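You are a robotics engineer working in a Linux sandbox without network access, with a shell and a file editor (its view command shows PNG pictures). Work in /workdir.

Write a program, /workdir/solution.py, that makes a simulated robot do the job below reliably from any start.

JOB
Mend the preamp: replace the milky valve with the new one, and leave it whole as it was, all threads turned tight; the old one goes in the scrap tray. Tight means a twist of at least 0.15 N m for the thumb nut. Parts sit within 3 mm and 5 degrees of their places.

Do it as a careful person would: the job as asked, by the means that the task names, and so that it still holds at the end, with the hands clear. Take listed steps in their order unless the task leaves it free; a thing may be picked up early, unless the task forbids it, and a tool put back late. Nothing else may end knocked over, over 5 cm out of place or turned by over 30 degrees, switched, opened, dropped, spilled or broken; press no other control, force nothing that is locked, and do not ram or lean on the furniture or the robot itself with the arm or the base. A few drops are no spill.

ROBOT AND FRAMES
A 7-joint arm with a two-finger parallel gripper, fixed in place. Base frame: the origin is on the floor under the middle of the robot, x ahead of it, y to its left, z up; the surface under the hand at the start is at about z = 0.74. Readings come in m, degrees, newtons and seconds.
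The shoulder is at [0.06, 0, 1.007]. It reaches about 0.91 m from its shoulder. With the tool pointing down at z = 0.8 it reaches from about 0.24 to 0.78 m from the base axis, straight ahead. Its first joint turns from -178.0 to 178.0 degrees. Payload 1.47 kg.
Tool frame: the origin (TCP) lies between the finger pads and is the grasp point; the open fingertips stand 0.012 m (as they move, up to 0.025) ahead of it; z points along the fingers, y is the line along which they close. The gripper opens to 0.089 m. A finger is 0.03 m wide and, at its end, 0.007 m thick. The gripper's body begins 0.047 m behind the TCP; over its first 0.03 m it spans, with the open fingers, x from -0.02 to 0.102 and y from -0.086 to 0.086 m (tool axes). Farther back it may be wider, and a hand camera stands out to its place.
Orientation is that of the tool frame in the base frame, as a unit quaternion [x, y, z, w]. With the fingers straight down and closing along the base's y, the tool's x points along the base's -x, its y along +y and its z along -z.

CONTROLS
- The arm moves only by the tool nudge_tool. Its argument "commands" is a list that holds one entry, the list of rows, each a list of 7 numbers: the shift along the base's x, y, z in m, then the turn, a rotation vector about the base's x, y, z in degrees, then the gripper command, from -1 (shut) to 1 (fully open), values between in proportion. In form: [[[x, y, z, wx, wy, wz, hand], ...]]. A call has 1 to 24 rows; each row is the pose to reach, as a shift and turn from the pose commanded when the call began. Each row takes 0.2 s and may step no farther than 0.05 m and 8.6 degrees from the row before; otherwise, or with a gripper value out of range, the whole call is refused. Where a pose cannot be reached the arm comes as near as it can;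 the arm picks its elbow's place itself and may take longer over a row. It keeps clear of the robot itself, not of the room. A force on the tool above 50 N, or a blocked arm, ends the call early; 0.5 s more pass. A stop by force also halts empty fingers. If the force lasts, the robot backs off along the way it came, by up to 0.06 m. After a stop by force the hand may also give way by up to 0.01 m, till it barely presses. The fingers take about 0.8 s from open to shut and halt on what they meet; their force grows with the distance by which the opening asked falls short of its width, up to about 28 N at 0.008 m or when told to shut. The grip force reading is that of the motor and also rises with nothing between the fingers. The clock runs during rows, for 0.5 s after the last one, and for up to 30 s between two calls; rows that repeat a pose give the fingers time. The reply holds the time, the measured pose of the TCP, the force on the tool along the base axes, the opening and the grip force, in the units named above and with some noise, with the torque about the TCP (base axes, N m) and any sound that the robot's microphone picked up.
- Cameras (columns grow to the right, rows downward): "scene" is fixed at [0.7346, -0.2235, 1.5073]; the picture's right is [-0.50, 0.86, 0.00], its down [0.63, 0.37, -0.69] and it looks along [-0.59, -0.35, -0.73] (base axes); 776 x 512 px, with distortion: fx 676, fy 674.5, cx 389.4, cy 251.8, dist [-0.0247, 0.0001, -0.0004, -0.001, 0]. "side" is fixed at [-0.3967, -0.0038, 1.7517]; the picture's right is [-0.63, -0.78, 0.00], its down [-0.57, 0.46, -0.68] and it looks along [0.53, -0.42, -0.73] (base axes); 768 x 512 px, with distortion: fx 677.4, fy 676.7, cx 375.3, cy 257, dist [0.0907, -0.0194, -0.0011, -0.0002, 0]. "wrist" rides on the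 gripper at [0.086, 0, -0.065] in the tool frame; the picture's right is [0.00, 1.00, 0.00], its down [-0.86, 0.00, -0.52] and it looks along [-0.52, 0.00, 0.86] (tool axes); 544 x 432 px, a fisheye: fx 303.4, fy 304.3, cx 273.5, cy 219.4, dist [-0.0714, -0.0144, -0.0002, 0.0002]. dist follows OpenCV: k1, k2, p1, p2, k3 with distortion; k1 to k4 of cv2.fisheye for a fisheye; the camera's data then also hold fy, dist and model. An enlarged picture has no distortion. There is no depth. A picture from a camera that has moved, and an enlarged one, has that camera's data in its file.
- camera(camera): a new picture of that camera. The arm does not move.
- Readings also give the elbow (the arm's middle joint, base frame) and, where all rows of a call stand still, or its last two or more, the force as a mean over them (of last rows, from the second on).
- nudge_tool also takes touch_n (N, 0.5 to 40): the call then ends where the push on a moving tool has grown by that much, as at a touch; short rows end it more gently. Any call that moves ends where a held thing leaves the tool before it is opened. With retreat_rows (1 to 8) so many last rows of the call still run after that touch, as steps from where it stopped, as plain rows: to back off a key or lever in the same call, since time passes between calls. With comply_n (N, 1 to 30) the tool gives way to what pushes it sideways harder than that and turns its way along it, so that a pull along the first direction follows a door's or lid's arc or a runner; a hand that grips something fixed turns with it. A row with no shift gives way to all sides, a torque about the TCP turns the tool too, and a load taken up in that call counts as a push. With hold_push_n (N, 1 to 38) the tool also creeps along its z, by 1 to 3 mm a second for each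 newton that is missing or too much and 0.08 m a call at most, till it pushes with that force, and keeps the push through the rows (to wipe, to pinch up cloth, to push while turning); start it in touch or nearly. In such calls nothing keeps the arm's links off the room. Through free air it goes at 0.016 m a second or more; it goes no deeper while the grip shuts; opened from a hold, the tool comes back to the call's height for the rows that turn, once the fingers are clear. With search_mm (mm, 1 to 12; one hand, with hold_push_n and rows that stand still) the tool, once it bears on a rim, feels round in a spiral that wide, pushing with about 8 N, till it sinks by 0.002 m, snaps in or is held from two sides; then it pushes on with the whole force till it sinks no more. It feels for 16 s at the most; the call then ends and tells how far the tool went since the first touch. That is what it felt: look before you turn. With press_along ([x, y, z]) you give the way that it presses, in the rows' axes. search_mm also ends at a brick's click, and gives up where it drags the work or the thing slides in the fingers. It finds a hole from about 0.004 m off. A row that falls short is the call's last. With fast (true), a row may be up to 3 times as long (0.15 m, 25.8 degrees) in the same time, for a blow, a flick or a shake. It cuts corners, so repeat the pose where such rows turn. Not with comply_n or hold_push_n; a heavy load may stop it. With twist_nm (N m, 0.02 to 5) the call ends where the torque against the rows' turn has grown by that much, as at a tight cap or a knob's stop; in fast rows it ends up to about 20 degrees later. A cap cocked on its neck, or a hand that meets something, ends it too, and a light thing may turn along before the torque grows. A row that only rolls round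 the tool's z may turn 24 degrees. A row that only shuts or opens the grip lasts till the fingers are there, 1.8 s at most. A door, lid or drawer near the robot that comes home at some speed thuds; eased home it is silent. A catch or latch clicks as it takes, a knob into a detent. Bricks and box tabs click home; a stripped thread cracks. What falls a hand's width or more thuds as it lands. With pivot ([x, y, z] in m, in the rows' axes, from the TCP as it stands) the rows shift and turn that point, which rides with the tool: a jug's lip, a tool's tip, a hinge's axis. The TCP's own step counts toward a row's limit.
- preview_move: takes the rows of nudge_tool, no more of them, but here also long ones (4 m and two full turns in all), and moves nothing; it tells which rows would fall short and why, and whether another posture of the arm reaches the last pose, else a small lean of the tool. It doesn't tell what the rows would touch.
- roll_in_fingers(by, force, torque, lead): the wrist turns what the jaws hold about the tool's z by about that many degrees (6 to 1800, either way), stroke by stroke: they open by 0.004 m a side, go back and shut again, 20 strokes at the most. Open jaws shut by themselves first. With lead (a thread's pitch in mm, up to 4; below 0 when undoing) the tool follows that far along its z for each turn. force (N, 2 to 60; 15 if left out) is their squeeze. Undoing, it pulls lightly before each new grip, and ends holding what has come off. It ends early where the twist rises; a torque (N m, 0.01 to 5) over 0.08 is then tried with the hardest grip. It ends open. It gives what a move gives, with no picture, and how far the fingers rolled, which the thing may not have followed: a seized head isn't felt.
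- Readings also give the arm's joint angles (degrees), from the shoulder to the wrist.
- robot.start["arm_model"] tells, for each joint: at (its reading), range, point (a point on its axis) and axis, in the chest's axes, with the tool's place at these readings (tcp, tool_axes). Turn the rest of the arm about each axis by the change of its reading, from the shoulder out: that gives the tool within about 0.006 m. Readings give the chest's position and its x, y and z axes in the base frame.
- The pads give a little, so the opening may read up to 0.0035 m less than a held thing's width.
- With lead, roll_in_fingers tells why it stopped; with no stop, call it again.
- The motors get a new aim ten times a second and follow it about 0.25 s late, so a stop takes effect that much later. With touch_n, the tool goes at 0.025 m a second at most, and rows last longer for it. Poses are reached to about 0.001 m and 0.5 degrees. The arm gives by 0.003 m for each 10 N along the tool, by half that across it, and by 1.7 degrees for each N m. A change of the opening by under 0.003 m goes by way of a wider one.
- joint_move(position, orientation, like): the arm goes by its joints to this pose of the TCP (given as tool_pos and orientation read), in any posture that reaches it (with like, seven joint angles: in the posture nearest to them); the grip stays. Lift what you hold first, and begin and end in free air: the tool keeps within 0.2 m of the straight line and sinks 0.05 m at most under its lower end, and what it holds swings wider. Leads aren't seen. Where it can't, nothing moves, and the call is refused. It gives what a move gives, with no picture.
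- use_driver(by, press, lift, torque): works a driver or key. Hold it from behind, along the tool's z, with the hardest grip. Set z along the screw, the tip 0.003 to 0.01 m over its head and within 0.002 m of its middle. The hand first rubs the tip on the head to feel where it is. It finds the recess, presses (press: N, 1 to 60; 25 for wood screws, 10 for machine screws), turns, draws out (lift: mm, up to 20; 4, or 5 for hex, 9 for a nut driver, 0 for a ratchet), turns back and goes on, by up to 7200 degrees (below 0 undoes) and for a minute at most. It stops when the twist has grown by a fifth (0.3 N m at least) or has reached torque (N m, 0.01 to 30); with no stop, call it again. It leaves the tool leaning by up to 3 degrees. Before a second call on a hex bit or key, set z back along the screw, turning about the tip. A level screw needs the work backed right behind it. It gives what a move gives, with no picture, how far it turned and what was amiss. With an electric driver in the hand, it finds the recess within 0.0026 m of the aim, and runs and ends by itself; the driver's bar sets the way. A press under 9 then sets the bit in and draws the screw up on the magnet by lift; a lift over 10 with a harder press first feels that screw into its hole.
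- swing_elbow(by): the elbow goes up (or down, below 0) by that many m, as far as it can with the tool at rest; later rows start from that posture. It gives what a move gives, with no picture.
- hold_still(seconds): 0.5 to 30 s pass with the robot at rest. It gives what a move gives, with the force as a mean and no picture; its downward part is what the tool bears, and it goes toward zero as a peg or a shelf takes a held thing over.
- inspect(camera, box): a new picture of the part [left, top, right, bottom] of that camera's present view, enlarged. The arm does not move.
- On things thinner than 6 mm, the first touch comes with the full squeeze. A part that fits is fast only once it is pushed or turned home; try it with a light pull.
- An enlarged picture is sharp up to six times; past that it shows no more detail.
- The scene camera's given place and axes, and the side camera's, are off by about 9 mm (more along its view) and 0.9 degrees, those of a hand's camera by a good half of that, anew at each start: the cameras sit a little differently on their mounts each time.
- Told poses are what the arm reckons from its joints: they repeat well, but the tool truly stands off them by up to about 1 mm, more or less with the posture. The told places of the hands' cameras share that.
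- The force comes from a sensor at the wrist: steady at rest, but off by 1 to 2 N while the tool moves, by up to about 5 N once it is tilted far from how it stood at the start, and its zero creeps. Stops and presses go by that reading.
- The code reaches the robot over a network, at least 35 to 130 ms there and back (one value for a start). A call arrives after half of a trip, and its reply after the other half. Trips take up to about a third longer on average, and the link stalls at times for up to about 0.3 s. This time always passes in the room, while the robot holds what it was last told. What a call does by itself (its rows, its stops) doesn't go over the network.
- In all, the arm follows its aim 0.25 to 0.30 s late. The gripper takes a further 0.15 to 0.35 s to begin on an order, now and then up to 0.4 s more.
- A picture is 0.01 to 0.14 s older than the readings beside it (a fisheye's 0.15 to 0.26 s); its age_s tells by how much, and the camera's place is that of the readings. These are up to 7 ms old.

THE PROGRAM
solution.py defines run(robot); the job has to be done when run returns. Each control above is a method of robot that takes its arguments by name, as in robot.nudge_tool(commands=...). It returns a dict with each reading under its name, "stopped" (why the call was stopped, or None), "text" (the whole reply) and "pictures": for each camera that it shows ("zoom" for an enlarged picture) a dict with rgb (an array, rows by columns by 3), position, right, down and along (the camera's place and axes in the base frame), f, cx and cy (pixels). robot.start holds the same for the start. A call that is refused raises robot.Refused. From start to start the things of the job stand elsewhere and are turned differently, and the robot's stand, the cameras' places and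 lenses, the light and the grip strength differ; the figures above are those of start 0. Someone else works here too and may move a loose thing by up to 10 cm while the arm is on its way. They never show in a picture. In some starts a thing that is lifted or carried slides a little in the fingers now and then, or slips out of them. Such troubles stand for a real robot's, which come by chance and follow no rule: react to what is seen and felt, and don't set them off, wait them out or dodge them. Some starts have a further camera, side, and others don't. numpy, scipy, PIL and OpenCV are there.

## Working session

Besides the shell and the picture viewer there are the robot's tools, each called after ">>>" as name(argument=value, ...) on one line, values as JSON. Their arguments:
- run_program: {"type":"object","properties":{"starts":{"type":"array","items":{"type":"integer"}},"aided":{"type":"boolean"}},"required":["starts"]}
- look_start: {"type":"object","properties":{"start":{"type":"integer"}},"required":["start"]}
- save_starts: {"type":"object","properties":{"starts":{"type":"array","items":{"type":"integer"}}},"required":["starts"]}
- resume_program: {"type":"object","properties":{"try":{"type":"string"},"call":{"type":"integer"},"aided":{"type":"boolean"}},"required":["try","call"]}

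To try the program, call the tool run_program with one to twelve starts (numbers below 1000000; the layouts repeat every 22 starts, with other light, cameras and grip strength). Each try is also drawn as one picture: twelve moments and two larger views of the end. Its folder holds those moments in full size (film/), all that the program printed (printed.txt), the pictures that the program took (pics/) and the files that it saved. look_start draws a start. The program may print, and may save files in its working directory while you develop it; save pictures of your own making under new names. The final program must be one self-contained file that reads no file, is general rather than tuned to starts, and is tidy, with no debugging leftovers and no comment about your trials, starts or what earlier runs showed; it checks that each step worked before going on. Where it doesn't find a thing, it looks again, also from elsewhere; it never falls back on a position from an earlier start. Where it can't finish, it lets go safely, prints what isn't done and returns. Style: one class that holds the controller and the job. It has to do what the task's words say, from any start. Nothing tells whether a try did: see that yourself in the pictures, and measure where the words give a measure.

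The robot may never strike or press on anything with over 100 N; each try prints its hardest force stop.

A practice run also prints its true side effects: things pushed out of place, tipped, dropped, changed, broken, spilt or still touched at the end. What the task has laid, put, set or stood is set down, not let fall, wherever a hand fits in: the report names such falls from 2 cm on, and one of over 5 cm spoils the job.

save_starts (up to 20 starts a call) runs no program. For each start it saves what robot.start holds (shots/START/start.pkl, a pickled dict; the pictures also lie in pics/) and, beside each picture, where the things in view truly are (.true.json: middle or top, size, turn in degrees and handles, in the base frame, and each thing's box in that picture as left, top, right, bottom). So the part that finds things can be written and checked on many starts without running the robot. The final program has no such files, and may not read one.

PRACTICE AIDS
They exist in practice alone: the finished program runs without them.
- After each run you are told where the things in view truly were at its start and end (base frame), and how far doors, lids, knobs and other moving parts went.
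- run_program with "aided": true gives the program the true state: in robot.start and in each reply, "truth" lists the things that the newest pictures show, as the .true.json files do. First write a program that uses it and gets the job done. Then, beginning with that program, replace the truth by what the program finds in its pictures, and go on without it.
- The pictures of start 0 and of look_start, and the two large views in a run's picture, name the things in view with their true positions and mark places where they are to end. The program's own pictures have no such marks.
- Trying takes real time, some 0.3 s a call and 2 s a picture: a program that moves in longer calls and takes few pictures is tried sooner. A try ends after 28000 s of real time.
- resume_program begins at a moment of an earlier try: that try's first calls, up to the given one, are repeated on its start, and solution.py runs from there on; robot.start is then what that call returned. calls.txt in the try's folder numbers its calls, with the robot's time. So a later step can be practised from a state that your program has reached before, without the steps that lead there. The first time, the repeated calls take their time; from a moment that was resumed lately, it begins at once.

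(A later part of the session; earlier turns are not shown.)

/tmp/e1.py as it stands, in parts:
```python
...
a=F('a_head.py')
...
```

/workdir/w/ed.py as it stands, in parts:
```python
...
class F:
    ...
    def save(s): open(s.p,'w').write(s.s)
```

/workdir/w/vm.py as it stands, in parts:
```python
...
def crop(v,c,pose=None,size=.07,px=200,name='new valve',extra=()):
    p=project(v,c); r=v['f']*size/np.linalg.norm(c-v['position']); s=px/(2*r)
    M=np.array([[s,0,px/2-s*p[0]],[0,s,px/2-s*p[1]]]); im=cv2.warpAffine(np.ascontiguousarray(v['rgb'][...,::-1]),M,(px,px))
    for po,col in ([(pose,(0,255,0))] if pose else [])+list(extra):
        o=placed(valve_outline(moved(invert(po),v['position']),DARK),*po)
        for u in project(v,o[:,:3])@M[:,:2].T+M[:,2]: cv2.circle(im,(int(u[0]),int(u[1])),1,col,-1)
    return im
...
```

>>> run_program(starts=[320,321,322,323,324,325,326,327,328,329])

```text
start 320: the program ran to its end; ended at 680 s after 390 calls; force stops 0; side effects: none; picture: runs/064_start320/film.png
truly, at the start (base frame, m): valve guard middle [0.245, -0.506, 0.859], turned -180.0 degrees; thumb nut middle [0.313, -0.506, 0.892], turned -180.0 degrees; thumb nut middle [0.177, -0.506, 0.892], turned -180.0 degrees; valve middle [0.271, -0.506, 0.828], turned -180.0 degrees; new valve middle [0.225, -0.341, 0.782], turned 19.0 degrees; milky valve middle [0.219, -0.506, 0.828], turned -180.0 degrees; scrap tray top [0.435, -0.549, 0.744], turned -175.0 degrees
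truly, at the end (base frame, m): valve guard middle [0.245, -0.506, 0.859], turned -180.0 degrees; thumb nut middle [0.313, -0.506, 0.892], turned -105.0 degrees; thumb nut middle [0.177, -0.506, 0.892], turned 23.0 degrees; valve middle [0.271, -0.506, 0.828], turned -180.0 degrees; new valve middle [0.219, -0.506, 0.828], turned -179.0 degrees; milky valve middle [0.432, -0.545, 0.759], turned -4.0 degrees; scrap tray top [0.435, -0.549, 0.744], turned -175.0 degrees; pop shield middle [-0.08, -0.535, 0.869], turned -130.0 degrees; valve preamp middle [0.245, -0.53, 0.817], turned -180.0 degrees; preamp gain knob middle [0.181, -0.463, 0.764], turned to -140.0 degrees (shut -140.0, open 140.0); valve holder middle [0.029, -0.465, 0.751], turned 150.0 degrees
truly, parts that move: red power switch turns from -14 (shut) to 14 (open) degrees: -14 at the start, -14 to -14 on the way, -14 at the end; preamp gain knob turns from -140 (shut) to 140 (open) degrees: -140 at the start, -140 to -140 on the way, -140 at the end; desktop synth cutoff knob turns from -140 (shut) to 140 (open) degrees: 75 at the start, 75 to 75 on the way, 75 at the end
The preamp is mended.

start 321: the program ran to its end; ended at 705 s after 393 calls; force stops 0; side effects: none; picture: runs/064_start321/film.png
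truly, at the start (base frame, m): valve guard middle [0.195, -0.556, 0.859], turned -180.0 degrees; thumb nut middle [0.263, -0.556, 0.892], turned -180.0 degrees; thumb nut middle [0.127, -0.556, 0.892], turned -180.0 degrees; valve middle [0.221, -0.556, 0.828], turned -180.0 degrees; new valve middle [0.069, -0.395, 0.782], turned -92.0 degrees; milky valve middle [0.169, -0.556, 0.828], turned -180.0 degrees; scrap tray top [0.396, -0.514, 0.744], turned 0.0 degrees; pop shield middle [-0.13, -0.585, 0.869], turned -130.0 degrees; preamp gain knob middle [0.131, -0.513, 0.764], turned to -140.0 degrees (shut -140.0, open 140.0); valve preamp middle [0.195, -0.58, 0.817], turned -180.0 degrees; valve holder middle [0.021, -0.576, 0.751], turned -175.0 degrees; stand stem middle [-0.16, -0.495, 0.78], turned 180.0 degrees
truly, at the end (base frame, m): valve guard middle [0.195, -0.556, 0.859], turned -180.0 degrees; thumb nut middle [0.263, -0.556, 0.892], turned -135.0 degrees; thumb nut middle [0.127, -0.556, 0.892], turned 12.0 degrees; valve middle [0.221, -0.556, 0.828], turned 180.0 degrees; new valve middle [0.169, -0.556, 0.828], turned 180.0 degrees; milky valve middle [0.398, -0.521, 0.759], turned 172.0 degrees; scrap tray top [0.396, -0.513, 0.744], turned 0.0 degrees; pop shield middle [-0.13, -0.585, 0.869], turned -130.0 degrees; valve preamp middle [0.195, -0.58, 0.817], turned 180.0 degrees; preamp gain knob middle [0.131, -0.513, 0.764], turned to -140.0 degrees (shut -140.0, open 140.0); leaflet middle [0.182, -0.801, 0.873], turned -167.0 degrees; valve holder middle [0.021, -0.576, 0.751], turned -175.0 degrees
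truly, parts that move: preamp gain knob turns from -140 (shut) to 140 (open) degrees: -140 at the start, -140 to -140 on the way, -140 at the end; red power switch turns from -14 (shut) to 14 (open) degrees: -14 at the start, -14 to -14 on the way, -14 at the end; desktop synth cutoff knob turns from -140 (shut) to 140 (open) degrees: 75 at the start, 75 to 75 on the way, 75 at the end
The preamp is mended.

start 322: the program ran to its end; ended at 737 s after 424 calls; force stops 0; side effects: none; picture: runs/064_start322/film.png
truly, at the start (base frame, m): valve guard middle [0.496, -0.432, 0.859], turned -135.0 degrees; thumb nut middle [0.544, -0.384, 0.892], turned -135.0 degrees; thumb nut middle [0.448, -0.48, 0.892], turned -135.0 degrees; valve middle [0.514, -0.414, 0.828], turned -135.0 degrees; new valve middle [0.378, -0.599, 0.782], turned -35.0 degrees; milky valve middle [0.477, -0.45, 0.828], turned -135.0 degrees; scrap tray top [0.64, -0.342, 0.744], turned -134.0 degrees
truly, at the end (base frame, m): valve guard middle [0.495, -0.432, 0.859], turned -135.0 degrees; thumb nut middle [0.543, -0.383, 0.892], turned 86.0 degrees; thumb nut middle [0.447, -0.48, 0.892], turned 60.0 degrees; valve middle [0.514, -0.413, 0.828], turned -135.0 degrees; new valve middle [0.477, -0.45, 0.828], turned -135.0 degrees; milky valve middle [0.636, -0.339, 0.759], turned 37.0 degrees; scrap tray top [0.641, -0.343, 0.744], turned -134.0 degrees; pop shield middle [0.286, -0.682, 0.869], turned -85.0 degrees; preamp gain knob middle [0.42, -0.447, 0.764], turned to -140.0 degrees (shut -140.0, open 140.0); valve preamp middle [0.512, -0.448, 0.817], turned -135.0 degrees; valve holder middle [0.322, -0.539, 0.751], turned -99.0 degrees
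truly, parts that move: red power switch turns from -14 (shut) to 14 (open) degrees: -14 at the start, -14 to -14 on the way, -14 at the end; desktop synth cutoff knob turns from -140 (shut) to 140 (open) degrees: 75 at the start, 75 to 75 on the way, 75 at the end; preamp gain knob turns from -140 (shut) to 140 (open) degrees: -140 at the start, -140 to -140 on the way, -140 at the end; desktop synth volume knob turns from -140 (shut) to 140 (open) degrees: -60 at the start, -60 to -60 on the way, -60 at the end
Setback: the guard is not where it was thought to be.
The preamp is mended.

start 323: the program ran to its end; ended at 676 s after 398 calls; force stops 0; side effects: none; picture: runs/064_start323/film.png
truly, at the start (base frame, m): valve guard middle [0.556, 0.095, 0.859], turned -90.0 degrees; thumb nut middle [0.556, 0.163, 0.892], turned -90.0 degrees; thumb nut middle [0.556, 0.027, 0.892], turned -90.0 degrees; valve middle [0.556, 0.121, 0.828], turned -90.0 degrees; new valve middle [0.494, -0.13, 0.782], turned 104.0 degrees; milky valve middle [0.556, 0.069, 0.828], turned -90.0 degrees; scrap tray top [0.559, 0.291, 0.744], turned -81.0 degrees; pop shield middle [0.585, -0.23, 0.869], turned -40.0 degrees; preamp gain knob middle [0.513, 0.031, 0.764], turned to -140.0 degrees (shut -140.0, open 140.0); valve preamp middle [0.58, 0.095, 0.817], turned -90.0 degrees
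truly, at the end (base frame, m): valve guard middle [0.556, 0.095, 0.859], turned -90.0 degrees; thumb nut middle [0.556, 0.163, 0.892], turned -28.0 degrees; thumb nut middle [0.555, 0.027, 0.892], turned 137.0 degrees; valve middle [0.555, 0.121, 0.828], turned -90.0 degrees; new valve middle [0.555, 0.069, 0.828], turned -90.0 degrees; milky valve middle [0.567, 0.29, 0.759], turned 108.0 degrees; scrap tray top [0.559, 0.291, 0.744], turned -81.0 degrees; pop shield middle [0.585, -0.23, 0.869], turned -40.0 degrees; valve preamp middle [0.579, 0.095, 0.817], turned -90.0 degrees; preamp gain knob middle [0.512, 0.031, 0.764], turned to -140.0 degrees (shut -140.0, open 140.0); valve holder middle [0.606, -0.092, 0.751], turned -73.0 degrees; leaflet middle [0.849, 0.104, 0.873], turned -88.0 degrees
truly, parts that move: preamp gain knob turns from -140 (shut) to 140 (open) degrees: -140 at the start, -140 to -140 on the way, -140 at the end; red power switch turns from -14 (shut) to 14 (open) degrees: -14 at the start, -14 to -14 on the way, -14 at the end; desktop synth cutoff knob turns from -140 (shut) to 140 (open) degrees: 75 at the start, 75 to 75 on the way, 75 at the end; desktop synth volume knob turns from -140 (shut) to 140 (open) degrees: -60 at the start, -60 to -60 on the way, -60 at the end
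The preamp is mended.

start 324: the program ran to its end; ended at 771 s after 444 calls; force stops 0; side effects: none; picture: runs/064_start324/film.png
truly, at the start (base frame, m): valve guard middle [0.556, 0.095, 0.859], turned -90.0 degrees; thumb nut middle [0.556, 0.163, 0.892], turned -90.0 degrees; thumb nut middle [0.556, 0.027, 0.892], turned -90.0 degrees; valve middle [0.556, 0.121, 0.828], turned -90.0 degrees; new valve middle [0.484, -0.152, 0.782], turned -136.0 degrees; milky valve middle [0.556, 0.069, 0.828], turned -90.0 degrees; scrap tray top [0.545, 0.293, 0.744], turned -63.0 degrees; scrap tray middle [0.545, 0.293, 0.754], turned -63.0 degrees; valve preamp middle [0.58, 0.095, 0.817], turned -90.0 degrees; yellow synth lead middle [0.565, 0.401, 0.743]; preamp gain knob middle [0.513, 0.031, 0.764], turned to -140.0 degrees (shut -140.0, open 140.0); red power switch middle [0.691, 0.522, 0.856], turned to -14.0 degrees (shut -14.0, open 14.0)
truly, at the end (base frame, m): valve guard middle [0.555, 0.095, 0.859], turned -90.0 degrees; thumb nut middle [0.555, 0.163, 0.892], turned -93.0 degrees; thumb nut middle [0.555, 0.027, 0.892], turned 111.0 degrees; valve middle [0.555, 0.121, 0.828], turned -90.0 degrees; new valve middle [0.555, 0.069, 0.828], turned -90.0 degrees; milky valve middle [0.549, 0.297, 0.759], turned -71.0 degrees; scrap tray top [0.543, 0.293, 0.744], turned -63.0 degrees; pop shield middle [0.585, -0.23, 0.869], turned -40.0 degrees; valve preamp middle [0.579, 0.095, 0.817], turned -90.0 degrees; preamp gain knob middle [0.512, 0.031, 0.764], turned to -140.0 degrees (shut -140.0, open 140.0); valve holder middle [0.667, -0.071, 0.751], turned -78.0 degrees
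truly, parts that move: preamp gain knob turns from -140 (shut) to 140 (open) degrees: -140 at the start, -140 to -140 on the way, -140 at the end; red power switch turns from -14 (shut) to 14 (open) degrees: -14 at the start, -14 to -14 on the way, -14 at the end; desktop synth cutoff knob turns from -140 (shut) to 140 (open) degrees: 75 at the start, 75 to 75 on the way, 75 at the end; desktop synth volume knob turns from -140 (shut) to 140 (open) degrees: -60 at the start, -60 to -60 on the way, -60 at the end
Setback: the left nut is not where it was thought to be.
The preamp is mended.

start 325: the program ran to its end; ended at 730 s after 428 calls; force stops 0; side effects: none; picture: runs/064_start325/film.png
truly, at the start (base frame, m): valve guard middle [0.248, -0.609, 0.859], turned -135.0 degrees; thumb nut middle [0.296, -0.561, 0.892], turned -135.0 degrees; thumb nut middle [0.2, -0.657, 0.892], turned -135.0 degrees; valve middle [0.266, -0.59, 0.828], turned -135.0 degrees; new valve middle [0.045, -0.647, 0.782], turned 118.0 degrees; milky valve middle [0.23, -0.627, 0.828], turned -135.0 degrees; scrap tray top [0.391, -0.516, 0.744], turned -124.0 degrees; preamp gain knob middle [0.173, -0.624, 0.764], turned to -140.0 degrees (shut -140.0, open 140.0)
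truly, at the end (base frame, m): valve guard middle [0.248, -0.609, 0.859], turned -135.0 degrees; thumb nut middle [0.296, -0.56, 0.892], turned 42.0 degrees; thumb nut middle [0.2, -0.656, 0.892], turned 65.0 degrees; valve middle [0.266, -0.59, 0.828], turned -135.0 degrees; new valve middle [0.229, -0.627, 0.828], turned -135.0 degrees; milky valve middle [0.389, -0.514, 0.759], turned -116.0 degrees; scrap tray top [0.392, -0.517, 0.744], turned -124.0 degrees; preamp gain knob middle [0.172, -0.623, 0.764], turned to -140.0 degrees (shut -140.0, open 140.0); valve preamp middle [0.265, -0.625, 0.817], turned -135.0 degrees; pop shield middle [0.039, -0.859, 0.869], turned -85.0 degrees
truly, parts that move: preamp gain knob turns from -140 (shut) to 140 (open) degrees: -140 at the start, -140 to -140 on the way, -140 at the end; red power switch turns from -14 (shut) to 14 (open) degrees: -14 at the start, -14 to -14 on the way, -14 at the end; desktop synth cutoff knob turns from -140 (shut) to 140 (open) degrees: 75 at the start, 75 to 75 on the way, 75 at the end; desktop synth volume knob turns from -140 (shut) to 140 (open) degrees: -60 at the start, -60 to -60 on the way, -60 at the end
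Setback: the guard is not where it was thought to be.
The preamp is mended.

start 326: the program ran to its end; ended at 979 s after 555 calls; force stops 0; side effects: none; picture: runs/064_start326/film.png
truly, at the start (base frame, m): valve guard middle [0.496, -0.432, 0.859], turned -135.0 degrees; thumb nut middle [0.544, -0.384, 0.892], turned -135.0 degrees; thumb nut middle [0.447, -0.48, 0.892], turned -135.0 degrees; valve middle [0.514, -0.414, 0.828], turned -135.0 degrees; new valve middle [0.464, -0.583, 0.782], turned -31.0 degrees; milky valve middle [0.477, -0.451, 0.828], turned -135.0 degrees; scrap tray top [0.605, -0.26, 0.744], turned -126.0 degrees; pop shield middle [0.286, -0.682, 0.869], turned -85.0 degrees
truly, at the end (base frame, m): valve guard middle [0.496, -0.432, 0.859], turned -135.0 degrees; thumb nut middle [0.544, -0.384, 0.892], turned 164.0 degrees; thumb nut middle [0.447, -0.48, 0.892], turned 60.0 degrees; valve middle [0.514, -0.413, 0.828], turned -135.0 degrees; new valve middle [0.477, -0.45, 0.828], turned -135.0 degrees; milky valve middle [0.61, -0.263, 0.759], turned -134.0 degrees; scrap tray top [0.605, -0.26, 0.744], turned -126.0 degrees; pop shield middle [0.286, -0.682, 0.869], turned -85.0 degrees; preamp gain knob middle [0.42, -0.447, 0.764], turned to -140.0 degrees (shut -140.0, open 140.0); valve preamp middle [0.512, -0.449, 0.817], turned -135.0 degrees; valve holder middle [0.372, -0.527, 0.751], turned -165.0 degrees
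truly, parts that move: preamp gain knob turns from -140 (shut) to 140 (open) degrees: -140 at the start, -140 to -140 on the way, -140 at the end; red power switch turns from -14 (shut) to 14 (open) degrees: -14 at the start, -14 to -14 on the way, -14 at the end; desktop synth cutoff knob turns from -140 (shut) to 140 (open) degrees: 75 at the start, 75 to 75 on the way, 75 at the end; desktop synth volume knob turns from -140 (shut) to 140 (open) degrees: -60 at the start, -60 to -60 on the way, -60 at the end
Setback: the new valve slipped out of the fingers.
Setback: the left nut slipped out of the fingers.
The preamp is mended.

start 327: the program ran to its end; ended at 767 s after 444 calls; force stops 0; side effects: none; picture: runs/064_start327/film.png
truly, at the start (base frame, m): valve guard middle [0.496, -0.361, 0.859], turned -135.0 degrees; thumb nut middle [0.544, -0.313, 0.892], turned -135.0 degrees; thumb nut middle [0.448, -0.409, 0.892], turned -135.0 degrees; valve middle [0.514, -0.343, 0.828], turned -135.0 degrees; new valve middle [0.392, -0.482, 0.782], turned 45.0 degrees; milky valve middle [0.477, -0.38, 0.828], turned -135.0 degrees; scrap tray top [0.632, -0.261, 0.744], turned -138.0 degrees; pop shield middle [0.286, -0.612, 0.869], turned -85.0 degrees; stand stem middle [0.202, -0.569, 0.78], turned -135.0 degrees; shield holder middle [0.286, -0.612, 0.752], turned -85.0 degrees; stand base middle [0.15, -0.684, 0.758], turned -135.0 degrees; preamp gain knob middle [0.42, -0.376, 0.764], turned to -140.0 degrees (shut -140.0, open 140.0)
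truly, at the end (base frame, m): valve guard middle [0.496, -0.36, 0.859], turned -135.0 degrees; thumb nut middle [0.544, -0.313, 0.892], turned 108.0 degrees; thumb nut middle [0.447, -0.409, 0.892], turned 62.0 degrees; valve middle [0.514, -0.343, 0.828], turned -135.0 degrees; new valve middle [0.477, -0.379, 0.828], turned -136.0 degrees; milky valve middle [0.63, -0.262, 0.759], turned 33.0 degrees; scrap tray top [0.632, -0.261, 0.744], turned -138.0 degrees; pop shield middle [0.286, -0.612, 0.869], turned -85.0 degrees; valve preamp middle [0.512, -0.378, 0.817], turned -135.0 degrees; preamp gain knob middle [0.42, -0.376, 0.764], turned to -140.0 degrees (shut -140.0, open 140.0); valve holder middle [0.39, -0.329, 0.751], turned -161.0 degrees; leaflet middle [0.692, -0.503, 0.873], turned -131.0 degrees
truly, parts that move: preamp gain knob turns from -140 (shut) to 140 (open) degrees: -140 at the start, -140 to -140 on the way, -140 at the end; red power switch turns from -14 (shut) to 14 (open) degrees: -14 at the start, -14 to -14 on the way, -14 at the end; desktop synth cutoff knob turns from -140 (shut) to 140 (open) degrees: 75 at the start, 75 to 75 on the way, 75 at the end; desktop synth volume knob turns from -140 (shut) to 140 (open) degrees: -60 at the start, -60 to -60 on the way, -60 at the end
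Setback: the guard is not where it was thought to be.
The preamp is mended.

start 328: the program ran to its end; ended at 732 s after 418 calls; force stops 0; side effects: none; picture: runs/064_start328/film.png
truly, at the start (base frame, m): valve guard middle [0.195, -0.506, 0.859], turned -180.0 degrees; thumb nut middle [0.263, -0.506, 0.892], turned -180.0 degrees; thumb nut middle [0.127, -0.506, 0.892], turned -180.0 degrees; valve middle [0.221, -0.506, 0.828], turned -180.0 degrees; new valve middle [0.001, -0.522, 0.782], turned -140.0 degrees; milky valve middle [0.169, -0.506, 0.828], turned -180.0 degrees; scrap tray top [0.381, -0.44, 0.744], turned 158.0 degrees; pop shield middle [-0.13, -0.535, 0.869], turned -130.0 degrees; stand stem middle [-0.16, -0.445, 0.78], turned 180.0 degrees; shield holder middle [-0.13, -0.535, 0.752], turned -130.0 degrees; preamp gain knob middle [0.131, -0.463, 0.764], turned to -140.0 degrees (shut -140.0, open 140.0); valve holder middle [0.036, -0.613, 0.751], turned 152.0 degrees; stand base middle [-0.278, -0.49, 0.758], turned -180.0 degrees; valve preamp middle [0.195, -0.53, 0.817], turned -180.0 degrees
truly, at the end (base frame, m): valve guard middle [0.195, -0.506, 0.859], turned -180.0 degrees; thumb nut middle [0.263, -0.505, 0.892], turned -129.0 degrees; thumb nut middle [0.127, -0.505, 0.892], turned 16.0 degrees; valve middle [0.221, -0.505, 0.828], turned -180.0 degrees; new valve middle [0.169, -0.505, 0.828], turned 180.0 degrees; milky valve middle [0.382, -0.437, 0.759], turned -31.0 degrees; scrap tray top [0.382, -0.442, 0.744], turned 158.0 degrees; pop shield middle [-0.13, -0.535, 0.869], turned -130.0 degrees; valve preamp middle [0.195, -0.529, 0.817], turned -180.0 degrees; preamp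 gain knob middle [0.131, -0.463, 0.764], turned to -140.0 degrees (shut -140.0, open 140.0); valve holder middle [0.036, -0.613, 0.751], turned 152.0 degrees
truly, parts that move: preamp gain knob turns from -140 (shut) to 140 (open) degrees: -140 at the start, -140 to -140 on the way, -140 at the end; red power switch turns from -14 (shut) to 14 (open) degrees: -14 at the start, -14 to -14 on the way, -14 at the end; desktop synth cutoff knob turns from -140 (shut) to 140 (open) degrees: 75 at the start, 75 to 75 on the way, 75 at the end
The preamp is mended.

start 329: the program ran to its end; ended at 698 s after 390 calls; force stops 0; side effects: none; picture: runs/064_start329/film.png
truly, at the start (base frame, m): valve guard middle [0.531, -0.326, 0.859], turned -135.0 degrees; thumb nut middle [0.579, -0.278, 0.892], turned -135.0 degrees; thumb nut middle [0.483, -0.374, 0.892], turned -135.0 degrees; valve middle [0.549, -0.308, 0.828], turned -135.0 degrees; new valve middle [0.45, -0.242, 0.782], turned -110.0 degrees; milky valve middle [0.513, -0.344, 0.828], turned -135.0 degrees; scrap tray top [0.648, -0.19, 0.744], turned -122.0 degrees; preamp gain knob middle [0.456, -0.341, 0.764], turned to -140.0 degrees (shut -140.0, open 140.0); scrap tray middle [0.648, -0.19, 0.754], turned -122.0 degrees; valve preamp middle [0.548, -0.343, 0.817], turned -135.0 degrees
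truly, at the end (base frame, m): valve guard middle [0.531, -0.326, 0.859], turned -135.0 degrees; thumb nut middle [0.579, -0.277, 0.892], turned -48.0 degrees; thumb nut middle [0.482, -0.373, 0.892], turned 100.0 degrees; valve middle [0.549, -0.307, 0.828], turned -135.0 degrees; new valve middle [0.512, -0.344, 0.828], turned -135.0 degrees; milky valve middle [0.649, -0.193, 0.759], turned 66.0 degrees; scrap tray top [0.647, -0.19, 0.744], turned -122.0 degrees; pop shield middle [0.322, -0.576, 0.869], turned -85.0 degrees; valve preamp middle [0.547, -0.342, 0.817], turned -135.0 degrees; preamp gain knob middle [0.455, -0.34, 0.764], turned to -140.0 degrees (shut -140.0, open 140.0); valve holder middle [0.441, -0.465, 0.751], turned -162.0 degrees
truly, parts that move: preamp gain knob turns from -140 (shut) to 140 (open) degrees: -140 at the start, -140 to -140 on the way, -140 at the end; red power switch turns from -14 (shut) to 14 (open) degrees: -14 at the start, -14 to -14 on the way, -14 at the end; desktop synth cutoff knob turns from -140 (shut) to 140 (open) degrees: 75 at the start, 75 to 75 on the way, 75 at the end
The preamp is mended.
```

```bash
cd /workdir; cmp solution.py runs/064_start320/solution.py && echo same; grep -n "open(\|imwrite\|truth\|pickle\|\.save" solution.py; grep -n "TIGHT" solution.py | head; python - <<'E'
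from PIL import Image
im=Image.new('RGB',(1600,640))
for i,s in enumerate(range(320,330)):
    f=Image.open(f'runs/064_start{s}/film.png').convert('RGB'); w,h=f.size
    im.paste(f.crop((w//2+100,h-400,w-100,h)).resize((320,320)),(i%5*320,i//5*320))
im.save('/tmp/a.png')
E
```

```text
same
47:TIGHT, WELL_TIGHT = 0.15, 0.24      # N m: what is asked, and what is aimed for
1860:            if stopped and self.tighten(name, height) >= TIGHT + 0.04:
1873:            while len(twists) < 15 and max(twists) - 0.08 < twists[-1] < WELL_TIGHT:
1877:            if not 0.08 < most < WELL_TIGHT:
```

View /tmp/a.png

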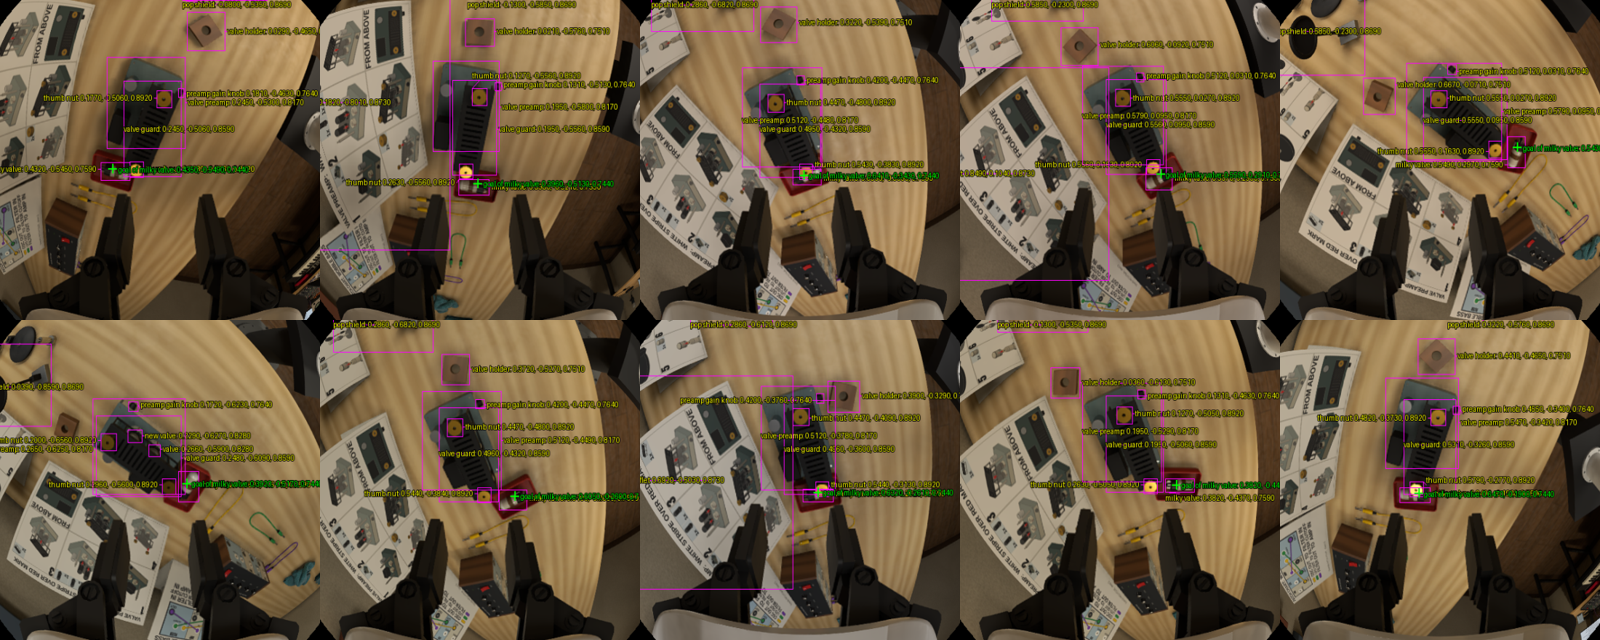

